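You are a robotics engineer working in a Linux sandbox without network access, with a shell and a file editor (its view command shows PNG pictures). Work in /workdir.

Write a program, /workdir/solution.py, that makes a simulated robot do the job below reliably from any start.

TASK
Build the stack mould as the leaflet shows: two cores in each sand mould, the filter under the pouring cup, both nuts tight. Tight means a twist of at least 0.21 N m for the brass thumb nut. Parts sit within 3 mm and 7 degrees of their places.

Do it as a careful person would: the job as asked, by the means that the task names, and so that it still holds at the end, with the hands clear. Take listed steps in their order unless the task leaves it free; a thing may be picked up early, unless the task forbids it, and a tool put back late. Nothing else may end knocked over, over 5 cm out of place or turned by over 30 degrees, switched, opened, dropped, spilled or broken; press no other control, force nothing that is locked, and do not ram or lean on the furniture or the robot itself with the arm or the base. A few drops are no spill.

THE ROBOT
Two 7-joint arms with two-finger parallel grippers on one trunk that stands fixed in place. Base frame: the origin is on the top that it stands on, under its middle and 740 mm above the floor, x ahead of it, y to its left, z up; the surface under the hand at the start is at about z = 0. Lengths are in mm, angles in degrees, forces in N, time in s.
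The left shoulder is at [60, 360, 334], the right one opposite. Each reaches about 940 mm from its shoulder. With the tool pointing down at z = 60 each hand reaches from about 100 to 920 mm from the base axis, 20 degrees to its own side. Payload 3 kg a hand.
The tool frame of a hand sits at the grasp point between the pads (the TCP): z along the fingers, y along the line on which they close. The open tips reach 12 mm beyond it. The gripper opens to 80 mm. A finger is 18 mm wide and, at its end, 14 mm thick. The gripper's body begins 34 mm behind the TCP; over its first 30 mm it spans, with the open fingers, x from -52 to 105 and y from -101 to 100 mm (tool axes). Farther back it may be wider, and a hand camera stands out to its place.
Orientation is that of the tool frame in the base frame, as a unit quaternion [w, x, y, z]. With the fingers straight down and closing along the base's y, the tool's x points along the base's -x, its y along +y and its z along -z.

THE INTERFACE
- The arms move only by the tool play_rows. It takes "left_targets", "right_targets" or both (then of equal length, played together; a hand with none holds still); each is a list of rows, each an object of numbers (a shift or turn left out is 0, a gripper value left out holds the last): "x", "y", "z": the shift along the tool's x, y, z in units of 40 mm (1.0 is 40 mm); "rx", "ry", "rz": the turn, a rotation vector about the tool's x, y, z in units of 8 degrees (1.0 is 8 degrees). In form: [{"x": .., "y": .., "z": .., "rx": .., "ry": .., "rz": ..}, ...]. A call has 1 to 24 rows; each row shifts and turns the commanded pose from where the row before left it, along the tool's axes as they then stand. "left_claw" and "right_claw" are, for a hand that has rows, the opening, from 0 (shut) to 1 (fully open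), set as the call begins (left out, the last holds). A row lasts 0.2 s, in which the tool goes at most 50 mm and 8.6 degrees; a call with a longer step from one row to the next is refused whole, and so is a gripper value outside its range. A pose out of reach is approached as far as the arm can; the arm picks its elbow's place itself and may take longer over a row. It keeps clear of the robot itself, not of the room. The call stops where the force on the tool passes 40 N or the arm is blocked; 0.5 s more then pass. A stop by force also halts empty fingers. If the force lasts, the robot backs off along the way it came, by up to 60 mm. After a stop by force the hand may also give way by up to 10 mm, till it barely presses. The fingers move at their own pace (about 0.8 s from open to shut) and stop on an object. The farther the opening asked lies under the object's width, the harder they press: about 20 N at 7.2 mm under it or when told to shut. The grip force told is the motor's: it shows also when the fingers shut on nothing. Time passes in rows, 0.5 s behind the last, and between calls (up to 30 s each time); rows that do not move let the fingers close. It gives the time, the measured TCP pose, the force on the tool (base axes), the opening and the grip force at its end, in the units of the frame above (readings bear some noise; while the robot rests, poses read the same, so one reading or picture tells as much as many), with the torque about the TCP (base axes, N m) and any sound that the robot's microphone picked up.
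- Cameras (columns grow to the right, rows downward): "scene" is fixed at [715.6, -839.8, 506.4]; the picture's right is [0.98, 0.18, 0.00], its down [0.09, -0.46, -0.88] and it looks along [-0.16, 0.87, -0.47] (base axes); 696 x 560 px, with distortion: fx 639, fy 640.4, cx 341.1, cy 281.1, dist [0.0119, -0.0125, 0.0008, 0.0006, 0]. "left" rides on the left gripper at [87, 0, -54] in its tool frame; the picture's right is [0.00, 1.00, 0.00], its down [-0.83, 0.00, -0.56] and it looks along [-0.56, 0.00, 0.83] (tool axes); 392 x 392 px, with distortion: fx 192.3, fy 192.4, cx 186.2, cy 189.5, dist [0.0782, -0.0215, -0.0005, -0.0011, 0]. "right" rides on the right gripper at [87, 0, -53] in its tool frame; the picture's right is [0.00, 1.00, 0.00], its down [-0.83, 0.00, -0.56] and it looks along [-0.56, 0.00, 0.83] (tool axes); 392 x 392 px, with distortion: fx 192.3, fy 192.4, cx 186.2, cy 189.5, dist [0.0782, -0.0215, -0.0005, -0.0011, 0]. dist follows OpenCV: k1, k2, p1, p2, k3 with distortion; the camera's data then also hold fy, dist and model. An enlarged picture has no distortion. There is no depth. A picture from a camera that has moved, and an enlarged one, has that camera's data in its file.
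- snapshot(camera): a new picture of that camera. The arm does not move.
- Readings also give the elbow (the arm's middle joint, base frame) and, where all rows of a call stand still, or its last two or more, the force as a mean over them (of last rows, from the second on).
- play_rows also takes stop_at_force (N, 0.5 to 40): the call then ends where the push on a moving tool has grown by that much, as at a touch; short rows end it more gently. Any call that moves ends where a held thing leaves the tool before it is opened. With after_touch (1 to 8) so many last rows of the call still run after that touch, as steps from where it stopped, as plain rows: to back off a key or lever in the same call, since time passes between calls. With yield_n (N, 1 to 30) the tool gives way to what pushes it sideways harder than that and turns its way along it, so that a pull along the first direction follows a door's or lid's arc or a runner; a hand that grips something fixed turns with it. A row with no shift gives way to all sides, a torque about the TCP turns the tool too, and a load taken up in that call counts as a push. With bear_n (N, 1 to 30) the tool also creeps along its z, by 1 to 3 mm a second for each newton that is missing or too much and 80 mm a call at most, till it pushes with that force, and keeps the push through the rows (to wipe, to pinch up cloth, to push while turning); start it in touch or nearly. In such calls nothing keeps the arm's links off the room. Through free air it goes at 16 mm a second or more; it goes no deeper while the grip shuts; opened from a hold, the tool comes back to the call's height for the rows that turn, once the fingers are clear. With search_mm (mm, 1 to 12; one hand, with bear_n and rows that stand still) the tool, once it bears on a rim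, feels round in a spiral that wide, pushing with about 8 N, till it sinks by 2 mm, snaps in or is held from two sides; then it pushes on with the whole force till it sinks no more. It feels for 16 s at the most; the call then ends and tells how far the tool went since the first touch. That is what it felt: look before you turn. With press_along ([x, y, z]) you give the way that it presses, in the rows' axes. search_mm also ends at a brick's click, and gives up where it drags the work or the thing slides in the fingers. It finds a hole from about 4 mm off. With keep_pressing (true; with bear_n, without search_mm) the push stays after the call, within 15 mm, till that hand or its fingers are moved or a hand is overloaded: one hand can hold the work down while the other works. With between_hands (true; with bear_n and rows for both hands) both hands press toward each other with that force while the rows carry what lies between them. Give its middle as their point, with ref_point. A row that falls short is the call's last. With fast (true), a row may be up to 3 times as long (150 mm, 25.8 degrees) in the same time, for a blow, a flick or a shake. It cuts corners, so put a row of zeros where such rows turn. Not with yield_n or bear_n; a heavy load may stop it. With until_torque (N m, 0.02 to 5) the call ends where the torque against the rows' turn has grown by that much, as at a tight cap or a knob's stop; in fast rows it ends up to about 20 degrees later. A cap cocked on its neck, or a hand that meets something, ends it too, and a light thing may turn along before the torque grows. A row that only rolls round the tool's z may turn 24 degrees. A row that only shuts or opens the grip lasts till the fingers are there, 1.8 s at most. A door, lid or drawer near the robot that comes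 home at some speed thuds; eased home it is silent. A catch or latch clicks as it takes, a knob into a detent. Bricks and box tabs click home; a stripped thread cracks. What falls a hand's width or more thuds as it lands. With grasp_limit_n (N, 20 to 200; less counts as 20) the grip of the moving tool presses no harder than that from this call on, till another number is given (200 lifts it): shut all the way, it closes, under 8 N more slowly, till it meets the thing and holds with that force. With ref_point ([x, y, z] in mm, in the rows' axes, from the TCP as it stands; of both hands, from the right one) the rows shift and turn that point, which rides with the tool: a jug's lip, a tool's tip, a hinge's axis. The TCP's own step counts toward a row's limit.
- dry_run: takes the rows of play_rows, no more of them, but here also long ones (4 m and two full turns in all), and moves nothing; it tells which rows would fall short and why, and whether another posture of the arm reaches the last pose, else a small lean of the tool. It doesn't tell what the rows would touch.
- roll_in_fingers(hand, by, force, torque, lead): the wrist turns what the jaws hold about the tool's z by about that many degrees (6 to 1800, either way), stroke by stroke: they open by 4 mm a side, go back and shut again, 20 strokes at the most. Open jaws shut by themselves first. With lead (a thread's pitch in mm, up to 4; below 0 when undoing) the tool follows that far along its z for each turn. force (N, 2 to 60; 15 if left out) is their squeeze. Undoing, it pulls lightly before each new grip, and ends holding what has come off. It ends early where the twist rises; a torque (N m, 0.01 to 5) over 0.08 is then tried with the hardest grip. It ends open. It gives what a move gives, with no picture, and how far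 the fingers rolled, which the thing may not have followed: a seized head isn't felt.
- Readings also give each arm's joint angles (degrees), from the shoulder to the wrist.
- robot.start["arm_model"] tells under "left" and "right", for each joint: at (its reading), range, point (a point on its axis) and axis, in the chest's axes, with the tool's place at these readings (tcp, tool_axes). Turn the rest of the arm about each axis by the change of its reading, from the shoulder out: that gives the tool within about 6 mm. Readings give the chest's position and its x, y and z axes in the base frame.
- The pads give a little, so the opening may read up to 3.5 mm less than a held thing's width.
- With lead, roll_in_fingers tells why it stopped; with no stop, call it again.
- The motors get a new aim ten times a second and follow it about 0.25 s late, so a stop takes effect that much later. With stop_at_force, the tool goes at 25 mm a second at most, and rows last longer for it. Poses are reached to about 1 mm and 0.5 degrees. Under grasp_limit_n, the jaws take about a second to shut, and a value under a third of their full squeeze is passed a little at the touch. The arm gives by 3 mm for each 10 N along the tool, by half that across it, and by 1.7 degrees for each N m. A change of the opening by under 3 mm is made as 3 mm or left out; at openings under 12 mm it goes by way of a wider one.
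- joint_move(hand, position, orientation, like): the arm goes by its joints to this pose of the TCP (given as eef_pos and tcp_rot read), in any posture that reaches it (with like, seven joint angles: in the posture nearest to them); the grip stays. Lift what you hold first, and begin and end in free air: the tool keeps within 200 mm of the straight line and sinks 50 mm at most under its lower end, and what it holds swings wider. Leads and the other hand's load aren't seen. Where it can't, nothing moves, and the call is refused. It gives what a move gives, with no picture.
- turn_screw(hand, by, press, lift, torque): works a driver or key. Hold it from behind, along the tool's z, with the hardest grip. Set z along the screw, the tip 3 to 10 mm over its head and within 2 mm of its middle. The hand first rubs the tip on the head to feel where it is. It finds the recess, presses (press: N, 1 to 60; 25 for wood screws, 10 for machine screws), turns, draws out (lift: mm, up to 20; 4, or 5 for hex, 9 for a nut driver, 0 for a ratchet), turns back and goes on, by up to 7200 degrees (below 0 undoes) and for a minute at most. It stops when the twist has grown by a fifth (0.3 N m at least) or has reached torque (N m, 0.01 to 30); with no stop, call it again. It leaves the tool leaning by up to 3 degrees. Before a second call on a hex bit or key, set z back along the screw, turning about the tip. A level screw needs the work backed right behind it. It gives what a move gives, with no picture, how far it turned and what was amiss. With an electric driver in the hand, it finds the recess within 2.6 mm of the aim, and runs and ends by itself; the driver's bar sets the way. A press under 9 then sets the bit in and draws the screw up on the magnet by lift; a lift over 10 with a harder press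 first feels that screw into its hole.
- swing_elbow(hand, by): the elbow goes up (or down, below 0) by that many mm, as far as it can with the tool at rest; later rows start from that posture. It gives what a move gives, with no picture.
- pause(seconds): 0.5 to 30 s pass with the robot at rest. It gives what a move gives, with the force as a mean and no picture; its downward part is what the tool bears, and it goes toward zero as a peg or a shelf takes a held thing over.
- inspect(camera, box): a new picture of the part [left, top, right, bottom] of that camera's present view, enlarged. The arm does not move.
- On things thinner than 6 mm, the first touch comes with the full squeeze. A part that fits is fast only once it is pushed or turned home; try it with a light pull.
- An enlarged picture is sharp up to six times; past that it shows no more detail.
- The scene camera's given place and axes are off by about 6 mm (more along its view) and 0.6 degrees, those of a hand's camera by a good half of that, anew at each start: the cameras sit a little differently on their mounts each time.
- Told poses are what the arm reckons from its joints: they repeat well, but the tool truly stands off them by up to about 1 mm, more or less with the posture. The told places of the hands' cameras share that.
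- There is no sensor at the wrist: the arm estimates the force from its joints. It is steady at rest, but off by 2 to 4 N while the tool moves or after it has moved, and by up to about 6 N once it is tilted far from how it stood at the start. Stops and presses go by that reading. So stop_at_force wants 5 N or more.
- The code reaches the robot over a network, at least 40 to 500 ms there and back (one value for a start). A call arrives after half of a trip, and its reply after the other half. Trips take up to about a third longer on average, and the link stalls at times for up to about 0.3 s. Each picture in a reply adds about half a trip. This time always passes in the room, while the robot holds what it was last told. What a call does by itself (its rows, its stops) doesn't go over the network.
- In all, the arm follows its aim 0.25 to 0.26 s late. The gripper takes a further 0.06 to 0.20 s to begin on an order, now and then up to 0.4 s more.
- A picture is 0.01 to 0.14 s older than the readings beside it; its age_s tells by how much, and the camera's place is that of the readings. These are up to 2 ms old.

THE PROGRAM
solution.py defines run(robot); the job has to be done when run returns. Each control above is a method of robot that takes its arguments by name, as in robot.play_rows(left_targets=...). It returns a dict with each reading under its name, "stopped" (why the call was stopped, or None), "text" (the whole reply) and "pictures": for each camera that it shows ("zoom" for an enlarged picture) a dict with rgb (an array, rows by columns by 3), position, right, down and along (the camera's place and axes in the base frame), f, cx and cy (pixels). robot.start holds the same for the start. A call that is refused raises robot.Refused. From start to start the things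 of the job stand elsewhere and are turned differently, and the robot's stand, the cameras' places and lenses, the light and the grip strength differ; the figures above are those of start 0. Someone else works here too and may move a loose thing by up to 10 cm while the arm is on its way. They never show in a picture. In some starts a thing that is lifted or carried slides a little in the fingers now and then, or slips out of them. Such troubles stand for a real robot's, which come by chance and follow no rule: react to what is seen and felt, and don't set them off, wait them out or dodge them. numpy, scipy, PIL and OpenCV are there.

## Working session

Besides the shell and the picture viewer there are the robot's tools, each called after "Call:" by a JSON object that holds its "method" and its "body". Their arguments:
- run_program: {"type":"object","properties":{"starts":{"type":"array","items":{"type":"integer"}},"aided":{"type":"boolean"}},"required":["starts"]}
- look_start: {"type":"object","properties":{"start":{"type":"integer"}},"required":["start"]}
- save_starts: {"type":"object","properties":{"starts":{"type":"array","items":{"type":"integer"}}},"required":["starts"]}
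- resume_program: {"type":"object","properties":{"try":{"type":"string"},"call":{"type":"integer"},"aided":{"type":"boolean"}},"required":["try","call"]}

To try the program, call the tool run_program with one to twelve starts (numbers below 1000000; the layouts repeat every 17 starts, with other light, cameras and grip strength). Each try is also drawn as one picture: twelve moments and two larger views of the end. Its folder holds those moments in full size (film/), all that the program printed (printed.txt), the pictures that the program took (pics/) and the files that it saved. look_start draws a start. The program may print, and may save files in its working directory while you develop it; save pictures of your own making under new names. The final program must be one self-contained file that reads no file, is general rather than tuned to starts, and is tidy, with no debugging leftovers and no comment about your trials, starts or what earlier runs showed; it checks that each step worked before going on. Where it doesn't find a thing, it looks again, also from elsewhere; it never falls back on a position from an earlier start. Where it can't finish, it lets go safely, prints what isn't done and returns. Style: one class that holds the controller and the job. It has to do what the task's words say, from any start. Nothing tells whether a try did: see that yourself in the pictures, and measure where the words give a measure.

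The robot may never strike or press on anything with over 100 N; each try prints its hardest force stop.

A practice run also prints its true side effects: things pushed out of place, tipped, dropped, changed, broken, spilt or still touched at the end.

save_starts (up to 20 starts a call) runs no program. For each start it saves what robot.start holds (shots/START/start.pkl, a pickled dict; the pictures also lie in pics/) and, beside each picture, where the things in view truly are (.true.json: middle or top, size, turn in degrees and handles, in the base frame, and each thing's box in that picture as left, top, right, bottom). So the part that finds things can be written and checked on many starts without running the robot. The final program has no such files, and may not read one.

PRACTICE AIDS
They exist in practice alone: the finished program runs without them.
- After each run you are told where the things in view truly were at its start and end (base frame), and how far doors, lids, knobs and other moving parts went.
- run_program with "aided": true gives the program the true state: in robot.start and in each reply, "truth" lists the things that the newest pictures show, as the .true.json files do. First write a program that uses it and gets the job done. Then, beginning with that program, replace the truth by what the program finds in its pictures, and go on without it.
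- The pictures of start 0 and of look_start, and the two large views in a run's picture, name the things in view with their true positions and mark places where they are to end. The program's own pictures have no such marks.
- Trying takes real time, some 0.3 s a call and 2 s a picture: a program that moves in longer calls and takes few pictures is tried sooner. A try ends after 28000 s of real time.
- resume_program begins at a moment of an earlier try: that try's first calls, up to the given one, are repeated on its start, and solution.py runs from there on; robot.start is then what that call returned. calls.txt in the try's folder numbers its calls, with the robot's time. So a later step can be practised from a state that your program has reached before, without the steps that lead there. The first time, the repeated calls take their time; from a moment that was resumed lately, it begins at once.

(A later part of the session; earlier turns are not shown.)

```bash
cd /workdir && sed -n 1,380p src/f_job.py
```

```text
# ------------------------------------------------------------------------------------------------- job

def leaflet():
    """The steps in their order; the first nut is tightened once more after the second.

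    Each has a kind of part, its place along the line of the rods, the height of its underside there, and the
    ledges: how far over that height the part can catch on something as it goes down.
    """
    steps, z = [], BASE_TOP
    for _ in range(4):
        steps += [('mould', 0, z)] + [('core', x, z + HEIGHT['mould'] - SEAT_DEPTH) for x in SEATS]
        z += HEIGHT['mould']
    top = z + HEIGHT['cover']
    steps += [('cover', 0, z), ('filter', 0, top - RECESS_DEPTH), ('plate', 0, top)]
    steps += [('collar', x, top + HEIGHT['plate']) for x in RODS]
    steps += [('nut', x, top + HEIGHT['plate'] + HEIGHT['collar']) for x in (*RODS, RODS[0])] + [('cup', 0, top)]

    def ledges(kind, z):
        if kind in HOLDER:
            return [{'core': SEAT_DEPTH - 8, 'filter': RECESS_DEPTH, 'cup': HEIGHT['plate'] + 2}[kind]]
        cores = [HEIGHT['core'] - SEAT_DEPTH] if kind in ('mould', 'cover') and z > BASE_TOP else []
        return [ledge - z for ledge in (ROD_TOP, THREAD_FOOT) if ledge > z] + cores

    return [Record(kind=kind, x=x, z=z, ledges=ledges(kind, z)) for kind, x, z in steps]


STATIONS = {'right': ((230, -230), (540, -170)), 'left': ((420, 330), (630, 290))}
HOLDER = {'core': 'mould', 'filter': 'cover', 'cup': 'plate'}
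NUT_PITCH, NUT_TORQUE, TRIES = 1.25, 0.34, 10


class Mishap(Exception):
    """A step went wrong in a way that another try may mend."""


class StackMouldBuilder:
    """Drives the robot and builds the stack mould."""

    def __init__(self, robot):
        self.robot, self.reply = robot, robot.start
        self.correction, self.cast = {hand: np.eye(4) for hand in SIDE}, {}
        self.mount = {hand: inv(self.tool(hand)) @ told_camera(robot.start['pictures'][hand]) for hand in SIDE}
        self.wide = {hand: self.view_of(hand, robot.start['pictures'][hand]) for hand in SIDE}
        self.opening, self.aim = {hand: 80 for hand in SIDE}, {hand: self.tool(hand) for hand in SIDE}
        self.bench, self.past = np.zeros(MAP_SIZE, np.float32), None
        self.steps, self.stack, self.loose, self.tried, self.surveys = leaflet(), [], [], [], 0
        self.hand, self.held, self.dropped, self.room = 'right', None, None, widened(self.bench)

    # Moving

    def tool(self, hand=None):
        hand = hand or self.hand
        w, x, y, z = self.reply[f'{hand}_tcp_rot']
        return frame(self.reply[f'{hand}_eef_pos'], Rotation.from_quat([x, y, z, w]).as_matrix())

    def width(self):
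        return self.reply[f'{self.hand}_grip_width']

    def at(self, pose, reach=8, angle=5):
        """Whether the tool is within so many mm and degrees of a pose."""
        off = inv(pose) @ self.tool()
        return norm(off[:3, 3]) < reach and Rotation.from_matrix(off[:3, :3]).magnitude() < np.radians(angle)

    def play(self, poses, **options):
        """Leads the tool through poses as far as it gets; tells whether it was stopped by a touch that the options ask for."""
        for leg in (poses[k:k + 24] for k in range(0, len(poses), 24)):
            rows = rows_through([halfway(self.aim[self.hand], self.tool()), *leg])
            self.reply = self.robot.play_rows(**{f'{self.hand}_targets': rows,
                                                 f'{self.hand}_claw': 0 if self.held else self.opening[self.hand] / 80}, **options)
            short = self.reply['stopped'] or not self.at(leg[-1])
            self.aim[self.hand] = self.tool() if short else leg[-1]
            if self.held and self.width() < self.held.width - 5:
                self.dropped, self.held = part(self.held.kind, self.tool() @ self.held.pose), None
                raise Mishap(f'the {self.dropped.kind} is not in the fingers')
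            if self.reply['stopped'] and not options:
                raise Mishap(self.reply['stopped'])
            if short:
                break
        return bool(self.reply['stopped'])

    def move(self, goal, step=25, rest=0, **options):
        return self.play(between(self.hand, self.tool(), goal, step) + [goal] * rest, **options)

    def lower(self, goal, step=2.5, force=7):
        """Feels its way to the goal; tells whether it touched something."""
        return self.move(goal, step, stop_at_force=force)

    def stir(self, start, depth, radius):
        """Sinks from start in small circles, so that a hole finds its way past a step; tells whether it was stopped."""
        turns = np.arange(1, 25) * 2 * np.pi / 5
        return self.play([frame((radius * np.cos(a), radius * np.sin(a), -depth * a / turns[-1])) @ start for a in turns], stop_at_force=9)

    def route(self, goal):
        """Tool poses that lead over all that stands on the way, to the goal or above it; a small part is carried low."""
        hand, start, opening = self.hand, self.tool(), self.opening[self.hand]
        way = np.array([start, *between(hand, start, goal, 36)])
        if self.held and self.held.kind not in LONG:
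            way[:-1, 2, 3] = np.minimum(way[:-1, 2, 3], start[2, 3] + 15)
        out = (arm_joints(hand, way)[1] - SHOULDER[hand])[1:-1, :2]
        way[1:-1, :2, 3] += unit(out) * np.maximum(NEAREST + 25 - norm(out, axis=1, keepdims=True), 0)
        lifts = lift_needed(hand, way, opening, self.room, len(MARGINS) - 1, 35)
        lifts = np.maximum(lifts, lack(self.room[-1], way, hand_points(opening)[0]) + 15)
        if self.held:
            lifts = np.maximum(lifts, lack(self.room[-1], way, carry(self.held.pose, skin(self.held.kind))) + 15)
        if lifts.max() > 0 or self.held:
            heights, k = ndimage.maximum_filter1d(way[:, 2, 3] + np.maximum(lifts + 5, 0), 3), np.arange(len(way))
            way[:, 2, 3] = (heights - 30 * np.abs(k - k[:, None])).max(axis=1)
        return [*between(hand, start, way[0], 30), *[p for a, b in zip(way, way[1:]) for p in between(hand, a, b, 47, 8.2)], way[-1]]

    def unwind(self, goal):
        """Takes the arm by its joints into its plain posture, high up and pointing toward the goal."""
        bearing = heading(goal[:3, 3] - SHOULDER[self.hand])
        pose = frame(SHOULDER[self.hand]) @ spin(bearing) @ frame((560, 0, 30)) @ DOWN
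        self.play(self.route(pose))
        x, y, z, w = Rotation.from_matrix(pose[:3, :3]).as_quat()
        self.reply = self.robot.joint_move(hand=self.hand, position=pose[:3, 3].tolist(), orientation=[w, x, y, z],
                                           like=[float(-SIDE[self.hand] * bearing), 0, 0, 112, 0, 68, 0])
        self.aim[self.hand] = self.tool()

    def travel(self, goal, opening=None):
        """Takes the working hand to the goal through free air, and lets it come to rest with its elbow up."""
        self.opening[self.hand] = opening or self.opening[self.hand]
        way = self.route(goal)
        self.play(way)
        joints = np.abs(self.reply[f'{self.hand}_joint angles'])
        if not self.at(way[-1]) or (not self.held and (joints[2] > 100 or joints[4] > 130)):
            self.unwind(goal)
            self.play(self.route(goal))
        sag = arm_joints(self.hand, self.tool()[None])[0][0, 2] - self.reply[f'{self.hand}_elbow'][2]
        if sag > 18:
            self.reply = self.robot.swing_elbow(hand=self.hand, by=float(sag))
        if norm((self.tool() - goal)[:2, 3]) > 8:
            raise Mishap('the arm does not get there')
        if not self.at(goal, 2, 2):
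            self.move(goal, 15, 1)

    def use(self, hand):
        """Makes a hand the working one; the other one waits at its own side."""
        if hand != self.hand:
            self.park()
        self.hand = hand

    def park(self):
        self.update_room()
        self.travel(frame((400, 470 * SIDE[self.hand], 330)) @ DOWN)

    def reachable(self, poses):
        """Whether the working arm can go through these tool poses."""
        poses = [self.tool(), *poses]
        way = [pose for a, b in zip(poses, poses[1:]) for pose in between(self.hand, a, b, 1000, 100)]
        try:
            return 'every row is in reach' in self.robot.dry_run(**{f'{self.hand}_targets': rows_through(poses[:1] + way)})['text']
        except self.robot.Refused:
            return False

    def update_room(self, without=None):
        self.room = widened(draw_heights(self.bench, self.others(without)))

    def others(self, thing):
        return [t for t in self.stack + self.loose if t is not thing]

    def ground(self):
        """Map of the height of what a round part can stand on."""
        return draw_heights(self.bench * (self.bench < PILE_TOP), [t for t in self.stack + self.loose if t.kind in LONG])

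    def forget(self, thing):
        self.stack, self.loose = [[t for t in things if t is not thing] for things in (self.stack, self.loose)]

    # Looking

    def view_of(self, hand, picture):
        tool = frame(self.tool(hand)[:3, 3], (told_camera(picture) @ inv(self.mount[hand]))[:3, :3])
        view = Record(image=cv2.GaussianBlur(np.float32(picture['rgb']), (0, 0), 0.9), f=picture['f'], tool=tool,
                      centre=np.array([picture['cx'], picture['cy']]), mount=self.mount[hand], correction=self.correction[hand],
                      gripper=Record(solid=hand_shape(self.reply[f'{hand}_grip_width']), pose=tool), screens=[])
        if hand in self.cast:
            view.labels = label(view, self.cast[hand])
        return view

    def zoom(self, centre, half):
        """An enlarged view of a square of the working hand's picture."""
        size = len(self.wide[self.hand].image) - 1
        half = np.clip(half, size / 12, size / 2)
        centre = np.clip(centre, half, size - half)
        box = [float(v) for v in (*centre - half, *centre + half)]
        view = self.view_of(self.hand, self.robot.inspect(camera=self.hand, box=box)['pictures']['zoom'])
        if self.held:
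            view.screens = [part(self.held.kind, view.tool @ self.held.pose)]
        return view

    def look(self, points, border=12):
        """A view of some points with a border of so many mm round them."""
        wide = Record(**{**vars(self.wide[self.hand]), 'tool': self.tool()})
        pixels, depth = project(wide, points)
        pixels = np.clip(pixels, 0, len(wide.image))
        return self.zoom((pixels.min(axis=0) + pixels.max(axis=0)) / 2,
                         np.ptp(pixels, axis=0).max() / 2 + border * wide.f / np.median(depth) + 4)

    def viewpoints(self, point, away, count, variety):
        """Tool poses from which the camera sees a point from well-spread directions.

        With a variety above 0 the hand is also turned differently for each; below 0 it is turned little.
        """
        mount, poses, rays = self.mount[self.hand], [], []
        neutral = yaw_of(self.hand, frame(point))
        for twist, tilt, slant, bearing in product(range(-120, 121, 40), (5, 25, 45), (8, 38), range(0, 360, 45)):
            axes, ray = spin(neutral[0] - neutral[1] + twist) @ pitch(tilt) @ DOWN, (spin(bearing) @ pitch(slant))[:3, 2]
            sight = -ray @ (axes @ mount)[:3, :3]
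            line = point + np.arange(20, away, 4)[:, None] * ray
            if abs(sight[0]) < 0.6 * sight[2] and -0.7 * sight[2] < sight[1] < 0.25 * sight[2] \
                    and (height_at(self.room[2], line) < line[:, 2]).all():
                poses.append(frame(point + away * ray - (axes @ mount)[:3, 3]) @ axes)
                rays.append(ray)
        poses, rays = np.reshape(poses, (-1, 4, 4)), np.reshape(rays, (-1, 3))
        costs = cost(self.hand, poses, 80, self.room)

        def unlike(pose):
            return np.degrees(Rotation.from_matrix(poses[:, :3, :3] @ pose[:3, :3].T).magnitude())

        chosen, spread = [], rays[:, 2] * -30 + min(variety, 0) * unlike(self.tool())
        while len(chosen) < count and np.isfinite(costs).any():
            best = np.argmax(spread - 5 * costs)
            costs[best] = np.inf
            if self.reachable([poses[best]]):
                apart = np.degrees(np.arccos(np.clip(rays @ rays[best], -1, 1))) + variety * unlike(poses[best])
                spread = np.minimum(spread, apart) if chosen else apart
                chosen.append(poses[best])
        return sorted(chosen, key=lambda pose: yaw_of(self.hand, pose)[0]) if variety > 0 else chosen

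    def views_round(self, thing, count=3, variety=-0.2):
        """Close views of a thing from several sides, by the nearer hand."""
        point, views = middle(thing), []
        self.use('left' if point[1] > 60 else 'right')
        self.update_room(thing)
        poses = self.viewpoints(point, 215 if thing.kind in LONG else 170, count, variety)
        self.update_room()
        for pose in poses:
            self.travel(pose, 80)
            views.append(self.look(corners(thing), 10 if thing.kind in LONG else 25))
        return views

    def study(self, thing):
        """Measures a thing from close by, whichever way it lies; tells whether it is there."""
        views, others = self.views_round(thing), self.others(thing)
        if len(views) < 2:
            return False
        for _ in range(2):
            place = middle(thing)
            found = locate(thing, views, others) if thing.kind in LONG else \
                identify(alike(thing.kind), place, views, self.ground(), others, 0.75)
            vars(thing).update(vars(found), studied=True)
            if norm(middle(thing) - place) < 4:
                break
        return thing.score > 0.47

    def calibrate(self, hand):
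        """Finds how a hand's camera sits on its mount, from views all round a mould."""
        slabs = [t for t in self.loose if t.kind in ('mould', 'cover') and (middle(t)[1] > 60) == (hand == 'left')]
        if not slabs:
            raise Mishap(f'no mould in sight of the {hand} hand')
        slab = min(slabs, key=lambda t: norm(middle(t)[:2] - (500, 280 * SIDE[hand])) + 150 * (t.kind == 'cover'))
        views = self.views_round(slab, 4, 1)
        fit(slab, views, (3, 3, 5, 5, 5, 5), 13, self.others(slab), calibrate=True)
        slack = (3, 3, 3, 3, 3, 3)
        if lean(slab.pose) < 2 and abs(slab.pose[2, 3] - BOARD_TOP) < 4:
            slab.pose[2, 3], slack = BOARD_TOP, (3, 3, 3, 3, 3, 0.03)
        if np.mean(fit(slab, views, slack, 5, self.others(slab), calibrate=True)) < 0.5:
            self.correction[hand][:] = np.eye(4)
            raise Mishap(f'the {hand} camera does not measure the mould')

    def overview(self, hand):
        """Views of a hand's side of the bench from high up, from new places each time."""
        self.use(hand)
        stations, axes = [], pitch(19) @ DOWN
        shift = min(self.surveys, 1) * 60 * np.array([np.cos(2.4 * self.surveys), np.sin(2.4 * self.surveys)])
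        for place in STATIONS[hand]:
            camera = (place[0] + min(shift[0], 0), place[1] + shift[1], 520)
            self.travel(frame(camera - (axes @ self.mount[hand])[:3, 3]) @ axes, 80)
            size = len(self.wide[hand].image)
            stations.append([self.zoom(size * np.array(spot), 0.174 * size) for spot in product((0, 0.5, 1), (0, 0.48))])
        if hand not in self.cast:
            self.cast[hand] = colour_cast(sum(stations, []))
        for view in sum(stations, []):
            view.labels = label(view, self.cast[hand])
        return stations

    def missing(self):
        """The kinds of which fewer are known, and well seen, than the leaflet needs."""
        need = [kind for kind, _, _ in {(step.kind, step.x, step.z) for step in leaflet()}]
        have = [t.kind for t in self.stack] + [t.kind for t in self.loose if t.studied or sure(t)]
        return [kind for kind in GRIPS if have.count(kind) < need.count(kind)]

    def shift_stack(self, thing, pose):
        """Gives one thing of the stack a new pose; the others go along."""
        shift = pose @ inv(thing.pose)
        for other in self.stack:
            other.pose = shift @ other.pose

    def find_base(self, stations, zone):
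        """Looks for the base where it was last seen, then round that place and all over."""
        def tried(pose):
            base = part('base', pose)
            load = [part(t.kind, pose @ inv(self.stack[0].pose) @ t.pose) for t in self.stack[1:]]
            views = showing(base, sum(stations, []))
            fit(base, views, (0, 0, 5, 8, 8, 0), 9, load)
            base.score, base.level = np.mean(sorted(fit(base, views, (0, 0, 3, 4, 4, 0), 4, load))[-2:] or 0), 0
            return base

        found = [tried(t.pose) for t in self.stack[:1]]
        if not found or found[0].score < 0.45:
            poses = [t.pose for views in stations for t in long_sightings(['base'], views, zone, [])]
            if len(self.stack) > 1:
                poses = [frame((x, y, 0)) @ self.stack[0].pose for x, y in product(range(-36, 37, 18), repeat=2)]
            found += map(tried, poses)
        base = max(found, key=lambda t: t.score + 0.05 * (t is found[0]), default=None)
        if base is None or base.score < 0.25:
            raise Mishap('the base is not found')
        self.stack = self.stack or [base]
        self.shift_stack(self.stack[0], base.pose)

    def take_stock(self, things, before):
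        """Adds things to the loose parts. Doubtful ones, and those seen only before, are studied if their kind is short."""
        for k, thing in enumerate(things):
            same = [t for t in before if t.studied and t.kind in alike(thing.kind) and norm(middle(t) - middle(thing)) < 8]
            things[k] = same[0] if same and not sure(thing) else thing
        doubtful = sorted((t for t in things if not t.studied and not sure(t)), key=lambda t: -t.score)
        self.loose += things
        for thing in doubtful + [t for t in before if vacant(t, self.stack + self.loose)]:
            self.forget(thing)
            if set(alike(thing.kind)) & set(self.missing()):
                self.loose.append(thing)
                if not self.study(thing) or not vacant(thing, self.others(thing)):
                    self.forget(thing)

    def survey(self):
        """Finds all parts that are not yet in their places, and the first time what else stands on the bench."""
        stations = self.overview(self.hand) + self.overview('left' if self.hand == 'right' else 'right')
        self.surveys += 1
        if self.past is None:
            past = past_table(stations)
            self.stack = []
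            self.find_base(stations, past < 12)
            self.loose = [t for t in find_long_parts(stations, past < 12, self.stack) if t.score > 0.4]
            self.bench = bench_heights(stations, past, self.stack + self.loose)
            for hand in sorted(SIDE, key=lambda hand: hand != self.hand):
                self.calibrate(hand)
            self.past, self.loose = past_table(stations), []
        self.find_base(stations, self.past < 12)
        slabs = find_long_parts(stations, self.past < 12, self.stack)
        plain = [t for t in slabs if t.score > 0.4]
        if len(self.stack) == 1 and not self.tried:
            self.bench = bench_heights(stations, self.past, self.stack + plain)
        zone = (self.past < 12) & (self.bench < 50) & clear_of_robot()
        before, self.loose = self.loose, plain
        rounds = find_round_parts(stations, zone, BOARD_TOP, self.ground(), self.stack + plain)
        self.loose = []
        self.take_stock(slabs + rounds, before)
        hosts = [t for t in self.stack if t.kind in LONG]
        for host in [t for t in self.loose if t.kind in LONG] + hosts[:1] + hosts[1:][-1:]:
            if set(self.missing()) - set(LONG):
                floor = BASE_TOP if host.kind == 'base' else middle(host)[2] + HEIGHT[host.kind] / 2
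                self.take_stock(find_round_parts(stations, footprint([host]), floor, self.ground(), self.stack + self.loose), [])
        self.update_room()

    # Picking

    def plans(self, thing, goal, direct):
        """Ways to bring a thing straight to the goal, or else ways to make it lie better."""
        self.update_room(thing)
        there = widened(draw_heights(self.bench, self.loose)) if thing.kind == 'mould' else self.room
        for hand in SIDE:
            if direct:
                yield from direct_plans(hand, thing, goal, self.room, there, self.tried)
            elif thing.kind in LONG:
                yield from sliding_plans(hand, thing, self.room, self.tried)
            else:
                yield from staging_plans(hand, thing, self.room, self.past, self.tried)
```

```bash
cd /workdir && sed -n 380,730p src/f_job.py; cat dev/trailer.py; cat dev/mk.py; cat dev/t_cal.py
```

```text
    def plan(self, step):
        """The best way that the arms can go for a step; a part that lies on top of another is taken first."""
        goal = self.goal(step)
        things = sorted((t for t in self.loose if t.kind == step.kind), key=lambda t: norm(middle(t) - goal[:3, 3]))
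        on_top = [t for t in things if middle(t)[2] > BOARD_TOP + HEIGHT[t.kind] / 2 + 9]
        for group, direct in product((on_top, things), (True, False)):
            for thing in group:
                for plan in sorted(self.plans(thing, goal, direct), key=lambda plan: plan.cost)[:12]:
                    above = [raised(pose, max(240 - pose[2, 3], 50)) for pose in (plan.pick, plan.place)]
                    self.use(plan.hand)
                    if self.reachable([above[0], plan.pick, above[0], above[1], plan.place]):
                        thing.pose, plan.thing = plan.pose, thing
                        return plan
        raise Mishap(f'no {step.kind} is found that can be gripped')

    def confirm(self, thing, views):
        """Measures a thing anew where it is believed to be; tells whether it is there and lies as believed."""
        found, others = part(thing.kind, thing.pose), self.others(thing)
        if thing.kind in LONG:
            found.score = np.mean(fit(found, views, (3, 3, 3, 4, 4, 2), 5, others))
        elif abs(thing.pose[2, 2]) > 0.9999:
            found = recognise(thing.kind, middle(thing), views, underside(thing), others)
        else:
            found.score = np.mean(fit(found, views, (3, 3, 3, 2, 2, 1), 2.5, others))
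        if found.score < 0.45 or found.pose[:3, 2] @ thing.pose[:3, 2] < 0.9:
            return False
        thing.pose = found.pose if thing.kind in LONG else frame(found.pose[:3, 3], turned_to(thing.pose, found.pose[:3, 2]))
        return True

    def reach_for(self, plan):
        """Brings the open fingers round the plan's thing, measuring it on the way down; tells whether it was there."""
        thing, grip, views = plan.thing, inv(plan.thing.pose) @ plan.pick, []
        clear = corners(thing)[:, 2].max() - carry(plan.pick, hand_points(plan.opening)[0])[:, 2].min() + 8
        self.update_room()
        self.travel(raised(plan.pick, clear + 45), plan.opening)
        for height in (clear, 0.6 * clear):
            views.append(self.look(corners(thing), 15))
            if not self.confirm(thing, views):
                return False
            if self.lower(raised(thing.pose @ grip, height), 5):
                raise Mishap(f'something is in the way over the {thing.kind}')
        plan.pick = thing.pose @ grip
        if self.lower(plan.pick, 3) and self.tool()[2, 3] > plan.pick[2, 3] + 2.5:
            raise Mishap(f'something is in the way beside the {thing.kind}')
        return True

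    def grasp(self, plan):
        """Closes the fingers on the plan's thing."""
        thing = plan.thing
        self.forget(thing)
        self.update_room()
        self.held = part(thing.kind, inv(plan.pick) @ thing.pose)
        self.held.origin, self.held.width, self.held.opening = thing.pose, plan.width, plan.opening
        self.play([self.tool()], grasp_limit_n=GRIPS[thing.kind].squeeze)
        if self.width() > plan.width + 2.5:
            self.release()
            raise Mishap(f'the {thing.kind} sits wrongly in the fingers')
        self.held.pose[[0, 2], 3] = (inv(self.tool()) @ thing.pose)[[0, 2], 3]

    def measure_held(self, view, guided=False):
        """Finds how the held part sits in the fingers; returns the angle by which it has turned there.

        Of a part that the rods guide, only a turn between the pads and a slide along them count.
        """
        seen = Record(**{**vars(view), 'tool': np.eye(4), 'screens': [], 'gripper': Record(solid=view.gripper.solid, pose=np.eye(4))})
        held, long = self.held, self.held.kind in LONG
        tries = [part(held.kind, held.pose)]
        near = [part(t.kind, inv(view.tool) @ t.pose) for t in self.stack if t.kind in ('base', HOLDER.get(held.kind))]
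        tries[0].score = fit(tries[0], [seen], (2, 4, 1, 2, 1, 2) if long else (0.5, 3, 0.5, 1.2, 0.3, 1.2), 4, near)[0]
        if tries[0].score < 0.6:
            for tilt, slide in product((-20, -13, -6, 0, 6, 13, 20), (0, 5)):
                tries.append(part(held.kind, frame((0, 0, slide + 5)) @ pitch(tilt) @ frame((0, 0, -5)) @ held.pose))
                tries[-1].score = fit(tries[-1], [seen], (1 + 3 * long, 5, 1, 4, 0.6 + long, 4), 5, near)[0] - 0.08
        best = max(tries, key=lambda t: t.score)
        if best.score < 0.35:
            raise Mishap(f'the {held.kind} is not seen in the fingers')
        if guided:
            tip = Rotation.from_matrix(best.pose[:3, :3] @ held.pose[:3, :3].T).as_rotvec() * (0, 1, 0)
            best.pose = frame(np.where((1, 0, 1), best.pose[:3, 3], held.pose[:3, 3]), turn(tip) @ held.pose[:3, :3])
        change, held.pose = np.degrees(np.arccos(np.clip(best.pose[:3, 2] @ held.pose[:3, 2], -1, 1))), best.pose
        return change

    def held_corners(self):
        return carry(self.tool(), corners(self.held))

    def release(self):
        """Opens the fingers and draws the hand up; returns the part as it was left."""
        thing, self.opening[self.hand], self.held = part(self.held.kind, self.tool() @ self.held.pose), self.held.opening, None
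        self.play([self.tool()])
        self.move(raised(self.tool(), 35), 12, 1)
        return thing

    def set_down(self, place):
        """Puts the held part on the bench, about where a tool pose leaves it."""
        self.travel(raised(place, 30))
        kind, before = self.held.kind, self.held.pose
        try:
            self.measure_held(self.look(self.held_corners()))
        except Mishap:
            self.held.pose = before
        ground = height_at(self.bench, carry(place, middle(self.held)))
        gap = 0 if kind in LONG else underside(part(kind, place @ self.held.pose)) - ground
        if not self.lower(raised(place, 5 - gap), 5):
            self.lower(raised(place, -1.5 - gap), 1.5, 5)
        thing = self.release()
        if kind not in LONG and lean(thing.pose) < 60:
            thing.pose = frame((*middle(thing)[:2], ground))
        self.loose.append(thing)
        self.update_room()

    def put_back(self):
        """Frees the hand: a long part goes back where it was, a round one to a free place."""
        held, place = self.held, None
        if held.kind not in LONG:
            places = free_spots(self.hand, self.tool()[:3, 3], self.room, self.past)
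            place = resting_poses(self.hand, held.kind, inv(held.pose), held.opening, places, self.room, self.tried)[1]
            self.tried += [] if place is None else [place]
        self.set_down(held.origin @ inv(held.pose) if place is None else place)

    def slide(self, plan):
        """Draws the held long part along the bench as far as the plan says, and leaves it there."""
        self.move(frame(plan.place[:3, 3] - plan.pick[:3, 3] + (0, 0, 1)) @ self.tool(), 4, stop_at_force=12)
        self.loose.append(self.release())

    # Placing

    def holder(self, step):
        """The part that a step's part is set into, or else the base."""
        return [t for t in self.stack if t.kind == HOLDER.get(step.kind, 'base')][-1]

    def goal(self, step):
        holder = self.holder(step).pose
        return frame((*carry(holder, (step.x, 0, 0))[:2], holder[2, 3] + step.z - self.holder(step).level)) @ spin(heading(holder[:3, 0]))

    def aimed(self, step, place):
        """The tool pose, turned about like place, that brings the held part to the step's goal."""
        goal, held = self.goal(step), self.held
        if held.kind in LONG:
            return min((goal @ spin(yaw) @ inv(held.pose) for yaw in (0, 180)), key=lambda p: norm(p[:3, :3] - place[:3, :3]))
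        upright = frame(axes=turned_to(place @ held.pose, (0, 0, 1))) @ inv(held.pose) if lean(place @ held.pose) > 3 else place
        return frame(goal[:3, 3] - (upright @ held.pose)[:3, 3]) @ upright

    def marks(self, step):
        """Points on what a step's part is to be set on."""
        if step.kind in HOLDER:
            return corners(self.holder(step))
        return carry(self.stack[0].pose, [(x, 0, z) for x in ([step.x] if step.x else RODS) for z in (ROD_TOP - 20, ROD_TOP)])

    def measure_holder(self, step, views):
        """Measures anew what a step's part is to be set on."""
        holder = self.holder(step)
        found = part('tips' if holder.kind == 'base' else holder.kind, holder.pose)
        slack = (0, 0, 0, 4, 4, 1.5) if found.kind == 'tips' and step.x else (0, 0, 2, 4, 4, 1.5)
        support = fit(found, views, slack, 5, [t for t in self.stack[1:] if t is not holder])
        if support.max() < 0.45:
            raise Mishap(f'the {holder.kind} is not where it was')
        self.shift_stack(holder, found.pose)

    def sight_rods(self, step, plan):
        """Measures the rods with the empty hand turned as it will be for the step, so that its errors cancel."""
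        self.update_room()
        self.travel(raised(plan.place, ROD_TOP + 80 - plan.place[2, 3]), plan.opening)
        views = [self.look(self.marks(step))]
        self.measure_holder(step, views)
        self.move(raised(self.tool(), -50), 20, 1)
        self.measure_holder(step, views + [self.look(self.marks(step))])

    def hover(self, step, place):
        """Brings the held part just over its first ledge, measuring it and its goal; tells whether its grip will do."""
        entry = step.ledges[0]
        if step.kind in HOLDER:
            over = lift_needed(self.hand, self.aimed(step, place)[None], self.opening[self.hand], self.room, len(MARGINS) - 1)[0]
            self.travel(raised(self.aimed(step, place), max(over + 5, entry + 50)))
            self.measure_holder(step, [self.look(self.marks(step))])
            self.move(raised(self.aimed(step, place), max(over + 5, entry + 50)))
            self.move(raised(self.aimed(step, place), entry + 16), 12, 1)
        else:
            self.travel(raised(self.aimed(step, place), entry + 22))
        view = self.look(np.vstack([self.held_corners(), self.marks(step)]) if step.kind not in LONG else self.held_corners())
        self.measure_held(view)
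        if step.kind not in LONG:
            self.measure_holder(step, [view])
        target = self.aimed(step, place)
        points = carry(target, np.vstack(hand_points(self.width())))
        if min(distance(t.solid, carry(inv(t.pose), points)).min() for t in self.stack) < (1 if step.kind == 'mould' else 0.3):
            return False
        self.move(raised(target, entry + 8), 4)
        return True

    def height(self, step):
        """How far the held part is over its goal."""
        return (self.tool() @ self.held.pose)[2, 3] - self.goal(step)[2, 3]

    def ease(self, step, place, height):
        """Sets the held part straight where it is, then draws it up to a height over its goal."""
        target = self.aimed(step, place)
        self.move(raised(target, self.height(step) + 1.5), 1, 1)
        if self.lower(raised(target, max(height, self.height(step))), 4, 12):
            raise Mishap(f'the {step.kind} is stuck')

    def pass_ledge(self, step, place, ledge, radius):
        """One go at taking the held part down past a ledge, straight or stirred; it is eased back if that fails."""
        target = self.aimed(step, place)
        if not self.lower(raised(target, ledge + 3.5), 8, 10) and not (radius and self.stir(raised(target, ledge + 3), 6, radius)):
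            self.lower(raised(target, max(ledge - 7, -2.5)), 1.8, 6)
        passed = self.height(step) < max(ledge - 4.5, 2.2)
        if step.kind in LONG or not passed:
            passed &= self.measure_held(self.look(self.held_corners()), step.kind in LONG) < 1.5
        if not passed:
            self.ease(step, place, ledge + 3.5)
        return passed

    def insert(self, step, place):
        """Lowers the held part into its place, a nut onto its thread; tells whether it got there, else lifts it clear again."""
        if not self.hover(step, place):
            return False
        if all(any(self.pass_ledge(step, place, ledge, radius) for radius in (0, 1, 1.5, 2)) for ledge in step.ledges):
            target = self.aimed(step, place)
            if step.kind == 'nut':
                self.lower(target, 1.5, 5)
                self.reply = self.robot.play_rows(**{f'{self.hand}_targets': [{'rz': 2}] * 4}, bear_n=4)
                return True
            for _ in range(3):
                if self.height(step) > 6:
                    self.lower(raised(target, 4), 8, 10)
            if step.ledges[-1] > 7:
                self.lower(raised(target, -2.5), 1.5, 6)
            if self.height(step) < 2.2:
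                return True
        self.ease(step, place, step.ledges[0] + 16)
        return False

    def roll(self, by, torque=NUT_TORQUE):
        """Turns the nut between the fingers along its thread; tells whether the twist reached the torque."""
        self.reply = self.robot.roll_in_fingers(hand=self.hand, by=by, lead=float(np.sign(by)) * NUT_PITCH, force=20, torque=torque)
        self.aim[self.hand] = self.tool()
        return 'rose to the torque' in (self.reply['stopped'] or '')

    def screw_down(self, step, nut):
        """Turns the nut between the fingers down its rod, backing it off where it binds; tells whether it is tight in its place."""
        gap, torque, self.held = nut.pose[2, 3] - self.goal(step)[2, 3], NUT_TORQUE, None
        seat = self.tool()[2, 3] - gap
        for _ in range(8):
            tight = self.roll(int(np.clip(400 + 300 * gap, 400, 1800)), torque)
            gap = self.tool()[2, 3] - seat
            if gap < (3.5 if tight else -4):
                break
            if tight:
                self.roll(-200)
            elif gap < -1:
                torque = max(torque - 0.04, NUT_TORQUE - 0.08)
        self.play([self.tool()])
        self.move(raised(self.tool(), 35), 12, 1)
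        return self.seated(step, nut) and tight

    def tighten(self, step, nut):
        """Goes to a nut that is on its rod already and screws it down."""
        self.update_room(nut)
        plans = [plan for hand in SIDE for plan in direct_plans(hand, nut, nut.pose, self.room, self.room, self.tried)]
        if not plans:
            raise Mishap('the nut cannot be gripped')
        plan = min(plans, key=lambda plan: plan.cost)
        self.use(plan.hand)
        self.tried, plan.thing = self.tried + [plan.pick], nut
        if not self.reach_for(plan):
            raise Mishap('the nut is not where it was')
        self.forget(nut)
        return self.screw_down(step, nut)

    def seated(self, step, thing):
        """Whether a part is seen in its place; then it joins the stack, else the loose parts if it is seen at all."""
        goal = self.goal(step)
        thing.pose = goal if thing.kind not in LONG else min((goal @ spin(yaw) for yaw in (0, 180)), key=lambda p: norm(p - thing.pose))
        if fit(thing, [self.look(corners(thing))], (1, 1, 1, 1, 1, 1), 2.5, self.stack)[0] < 0.5 and not self.study(thing):
            raise Mishap(f'the {step.kind} is not in its place')
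        there = thing.kind == step.kind and norm(middle(thing) - carry(goal, (0, 0, HEIGHT[step.kind] / 2))) < 2.5 \
            and min(lean(thing.pose), 180 - lean(thing.pose) if step.kind in SYMMETRIC else 180) < 5
        if there:
            thing.pose, thing.level = frame(middle(thing) - (0, 0, HEIGHT[step.kind] / 2)) @ spin(heading(thing.pose[:3, 0])), step.z
        self.loose = [t for t in self.loose if vacant(t, [thing])]
        (self.stack if there else self.loose).append(thing)
        self.update_room()
        return there

    def attempt(self, step):
        """One go at a step; tells whether its part is in its place after it."""
        dropped, self.dropped = self.dropped, None
        if dropped and norm((middle(dropped) - self.goal(step)[:3, 3])[:2]) < 40:
            return self.seated(step, dropped)
        for nut in self.stack + self.loose:
            if step.kind == nut.kind == 'nut' and norm((middle(nut) - self.goal(step)[:3, 3])[:2]) < 4 and lean(nut.pose) < 8:
                return self.tighten(step, nut)
        plan = self.plan(step)
        self.tried += [plan.pick, plan.place]
        if plan.final and step.kind not in HOLDER:
            self.sight_rods(step, plan)
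        if not self.reach_for(plan):
            if not self.study(plan.thing):
                raise Mishap(f'the {step.kind} is not where it was')
            return False
        self.grasp(plan)
        if not plan.final and step.kind in LONG:
            self.slide(plan)
            return False
        self.move(raised(self.tool(), 16), 8)
        if not plan.final:
            self.set_down(plan.place)
            return False
        if not any(self.insert(step, plan.place) for _ in range(2)):
            self.put_back()
            return False
        if step.kind == 'nut':
            return self.screw_down(step, part('nut', self.tool() @ self.held.pose))
        return self.seated(step, self.release())

    def recover(self):
        """Draws the working hand up and frees it."""
        self.play([self.tool()])
        self.lower(raised(self.tool(), np.clip(300 - self.tool()[2, 3], 0, 40)), 5, 15)
        if self.held:
            self.put_back()

    def build(self):
        """Does the steps in their order; after a mishap it frees the hand, looks round again and goes on."""
        tries, lost, parked = 0, True, False
        while not parked and tries < TRIES + 3:
            tries += 1
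            try:
                if lost:
                    self.recover()
                if not self.steps or tries > TRIES:
                    self.park()
                    parked = True
                    continue
                if lost:
                    self.survey()
                    lost = False
                if self.attempt(self.steps[0]):
                    self.steps, self.tried, tries = self.steps[1:], [], 0
            except (Mishap, self.robot.Refused) as mishap:
                print(f'Trying again: {mishap}')
                lost = True
        print('Not done: ' + ', '.join(step.kind for step in self.steps) if self.steps else 'The stack mould is built.')


def run(robot):
    StackMouldBuilder(robot).build()


# ======================= development trailer =======================
import pickle, time, zlib, base64, traceback, copy
np.set_printoptions(suppress=True, precision=2, linewidth=200)
LOG, VIEWS, STATES = [], [], {}
B = StackMouldBuilder
def _d(t): return f"{t.kind} {middle(t).round(1)} yaw {heading(t.pose[:3,0]):.1f} lean {lean(t.pose):.1f} s{t.score:.2f}"
def _p(h,p): return f"{p[:3,3].round(1)} tw {yaw_of(h,p)[1]:.0f} tilt {np.degrees(np.arcsin(p[2,0])):.0f} roll {np.degrees(np.arcsin(p[2,1])):.0f}"
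class Proxy:
    def __init__(s, r, n=0): s.r=r; s.n=n; s.start=r.start; s.Refused=r.Refused; s.t=r.start.get('t',0); s.truth=[]
    def __getattr__(s, k):
        f=getattr(s.r,k)
        def g(**a):
            s.n+=1; out=f(**a); s.t=out.get('t',s.t)
            if k=='inspect': s.pic=out['pictures']['zoom']
            if out.get('truth'): s.truth=out['truth']
            if k in ('roll_in_fingers','swing_elbow','joint_move'):
                h=a['hand']; print('   ',k,round(a.get('by',0)),'t',out['t'],out[h+'_eef_pos'],'elbow',out[h+'_elbow'],'q',np.round(out[h+'_joint angles']).astype(int),out.get('fingers rolled'),out.get('strokes'),out['stopped'],out.get('sound') or '')
            if (k=='dry_run' and 'every row is in reach' not in out['text']): print('     ',k,out['text'][:330].replace('\n',' '))
            return out
        return g
def wrap(name, after=None, before=None):
    f=getattr(B,name)
    def g(self,*a,**k):
        pre=before(self,*a,**k) if before else None
        try: out=f(self,*a,**k)
        except Mishap as e:
            if not hasattr(e,'said'): e.said=print(f'   !{name}: {e}')
            raise
        except (ValueError,IndexError,TypeError,KeyError,AttributeError,NameError,cv2.error) as e:
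            print('BUG',traceback.format_exc()[-700:]); raise Mishap('bug')
        if after: after(self,out,pre,*a,**k)
        return out
    setattr(B,name,g)
def a_play(s,out,pre,poses,**o):
    h=s.hand; e=s.tool()[:3,3]-poses[-1][:3,3]; r=np.degrees(Rotation.from_matrix(s.tool()[:3,:3]@poses[-1][:3,:3].T).magnitude())
    print(f"      #{s.robot.n} t{s.robot.t:.0f} {h[0]} n{len(poses)} {s.tool()[:3,3].round(1)} e{e.round(1)} r{r:.1f} F{np.round(s.reply[h+'_contact_force'])} M{np.round(s.reply[h+'_moment'],2)} w{s.width()} g{s.reply[h+'_gripper_force']} q{np.round(s.reply[h+'_joint angles']).astype(int)} sag{arm_joints(h,s.tool()[None])[0][0,2]-s.reply[h+'_elbow'][2]:.0f}",(s.reply['stopped'] or '').replace('the force on the tool changed by as much as was asked','TOUCH').replace("; the commanded pose now lies on the row's line, as far along as the tool got",'')[:150], s.reply.get('sound') or '')
wrap('play',a_play)
def a_zoom(s,v,pre,*a):
    v.id=len(VIEWS)
    VIEWS.append(dict(png=cv2.imencode('.png',s.robot.pic['rgb'])[1],f=v.f,tool=v.tool,centre=v.centre,mount=v.mount,correction=v.correction.copy(),width=s.width(),hand=s.hand,cast=s.cast.get(s.hand),held=copy.deepcopy(s.held and (s.held.kind,s.held.pose)),truth=s.robot.truth,n=s.robot.n))
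wrap('zoom',a_zoom)
_fit=fit; LAST=[None]
def fit(thing,views,slack,span,others=(),calibrate=False):
    p0=thing.pose.copy(); out=_fit(thing,views,slack,span,others,calibrate); LAST[0]=out
    LOG.append((thing.kind,[getattr(v,'id',None) for v in views],p0,thing.pose.copy(),out,[(t.kind,t.pose) for t in others],bool(len(views) and np.allclose(views[0].tool,np.eye(4)))))
    return out
def tru(s,t):
    T=[x for x in s.robot.truth if t.kind in x['name'] or (t.kind=='tips' and 'base' in x['name'])]
    if not T: return ''
    x=min(T,key=lambda x:norm(middle(t)-x['centre'])); return f"| true {x['centre']} {x['yaw']} {x['tilt']}"
wrap('confirm',lambda s,o,pre,t,v:print(f'   confirm v{v[-1].id} {o}',_d(t),'moved',(middle(t)-pre).round(1),'sup',LAST[0].round(2),tru(s,t)),lambda s,t,v:middle(t))
wrap('study',lambda s,o,pre,t:print(f'   study v{len(VIEWS)-1} {o}',pre,'->',_d(t),tru(s,t)),lambda s,t:_d(t))
def a_held(s,o,pre,v,*a):
    w=part(s.held.kind,v.tool@s.held.pose); print(f'   held v{v.id} turn {o:.1f} shift',(middle(s.held)-pre).round(2),'sup',LAST[0].round(2),_d(w),tru(s,w))
wrap('measure_held',a_held,lambda s,v,*a:middle(s.held))
wrap('measure_holder',lambda s,o,pre,st,v:print(f'   holder v{v[-1].id}',_d(s.holder(st)),'moved',(middle(s.holder(st))-pre).round(2),'sup',LAST[0].round(2),tru(s,s.holder(st))),lambda s,st,v:middle(s.holder(st)))
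wrap('seated',lambda s,o,pre,st,t:print(f'   seated v{len(VIEWS)-1} {o}',_d(t),'off',(t.pose[:3,3]-s.goal(st)[:3,3]).round(1),'sup',LAST[0].round(2),tru(s,t)))
wrap('pass_ledge',lambda s,o,pre,st,p,l,r:print(f'   ledge {l} r{r} {o} h{s.height(st):.1f}'))
wrap('hover',lambda s,o,pre,st,p:o or print('   hover False'))
wrap('insert',lambda s,o,pre,st,p:print(f'   insert {o}'))
wrap('plan',lambda s,p,pre,*a:print('  PLAN',f'{time.process_time()-pre:.1f}s',p and f"{_d(p.thing)} {p.hand} final {p.final} w{p.width} c{p.cost:.1f} {_p(p.hand,p.pick)} -> {_p(p.hand,p.place)}"),lambda *a:time.process_time())
wrap('calibrate',lambda s,o,pre,h:print('   calib',h,s.correction[h][:3,3].round(2),np.degrees(Rotation.from_matrix(s.correction[h][:3,:3]).as_rotvec()).round(2),LAST[0].round(2)))
def a_survey(s,o,pre):
    for t in s.stack+s.loose: print('    ',_d(t))
    print('  SURVEY missing',s.missing(),'t',s.robot.t)
wrap('survey',a_survey)
def snapshot(s,tag):
    s.old=0
    d={k:v for k,v in vars(s).items() if k not in('robot','reply','room') and not callable(v)}
    d=copy.deepcopy(d)
    for v in d['wide'].values(): v.image=np.zeros(v.image.shape,np.uint8)
    if d['past'] is not None: d['past']=np.clip(d['past'],-120,120).astype(np.int8)
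    d['bench']=d['bench'].astype(np.int16)
    STATES[s.robot.n]=(tag,zlib.compress(pickle.dumps(d),1))
T0=time.time()
def b_attempt(s,st):
    print(f'STEP {22-len(s.steps)} {st.kind} {st.x} call {s.robot.n} t {s.robot.t:.0f} real {time.time()-T0:.0f}'); snapshot(s,st.kind)
wrap('attempt',None,b_attempt)
wrap('screw_down',None,lambda s,st,p:(print('SCREW call',s.robot.n),snapshot(s,'screw')))
def restore(robot,n,blob):
    s=B.__new__(B); vars(s).update(pickle.loads(zlib.decompress(base64.b64decode(blob))))
    s.robot,s.reply=Proxy(robot,n),robot.start; s.bench=np.float32(s.bench); s.past=np.float32(s.past)
    for t in s.stack+s.loose+[s.held]*bool(s.held): t.solid=SHAPES[t.kind]
    s.update_room(); s.aim={h:s.tool(h) for h in SIDE}; s.tried=getattr(s,'tried',[]); s.steps=leaflet()[21-len(s.steps)-getattr(s,'old',1)*(len(s.steps)>1):]
    s.recover=lambda:vars(s).pop('recover')
    first=[True]; old=s.survey
    def survey():
        if first: first.pop()
        else: old()
    s.survey=survey
    return s
def run(robot):
    s=restore(robot,*RESUME) if RESUME else B(Proxy(robot))
    try: experiment(s)
    except BaseException: print(traceback.format_exc()[-900:])
    print('END t',s.robot.t,'real',round(time.time()-T0),'left',len(s.steps),'surveys',s.surveys)
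    pickle.dump((VIEWS,LOG),open('views.pkl','wb')); pickle.dump(STATES,open('states.pkl','wb'))
def experiment(s): s.build()
RESUME=None
"""mk.py [final] | [exp=file] [resume=RUNDIR:CALL]"""
import sys,glob,pickle,base64
a=dict(x.split('=',1) if '=' in x else (x,1) for x in sys.argv[1:])
s=''.join(open(f).read() for f in sorted(glob.glob('/workdir/src/[a-z]_*.py')))
if 'final' not in a:
    s+=open('/workdir/dev/trailer.py').read()
    if 'exp' in a: s+=open(a['exp']).read()
    if 'resume' in a:
        d,n=a['resume'].split(':'); S=pickle.load(open(f'/workdir/runs/{d}/states.pkl','rb'))
        s+=f"\nRESUME=({int(n)},{base64.b64encode(S[int(n)][1])!r})\n"
open('/workdir/solution.py','w').write(s); compile(s,'solution.py','exec'); print(len(s.splitlines()),'lines')
import re,glob,sys,numpy as np
np.set_printoptions(suppress=True,precision=1)
for d in sorted(glob.glob(f'/workdir/runs/{sys.argv[1]}_*')):
    L=open(d+'/printed.txt').read().splitlines(); h='r'; E={'l':[],'r':[]}; cal=[]
    for l in L:
        m=re.match(r' +#\d+ t\d+ (\w) ',l)
        if m: h=m.group(1)
        if 'calib ' in l: cal.append(re.sub(' +',' ',l).replace('[ ','[')[7:].split('] [0')[0])
        m=re.search(r'confirm v\d+ True (mould|cover|plate) \[([^]]*)\].*true \[([^]]*)\]',l)
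        if m: E[h].append(np.array(m.group(2).split(),float)-np.array(m.group(3).split(','),float))
    print(d[-2:],{k:np.median(v,axis=0).round(1).tolist() for k,v in E.items() if v},' | '.join(cal)[:150])
```

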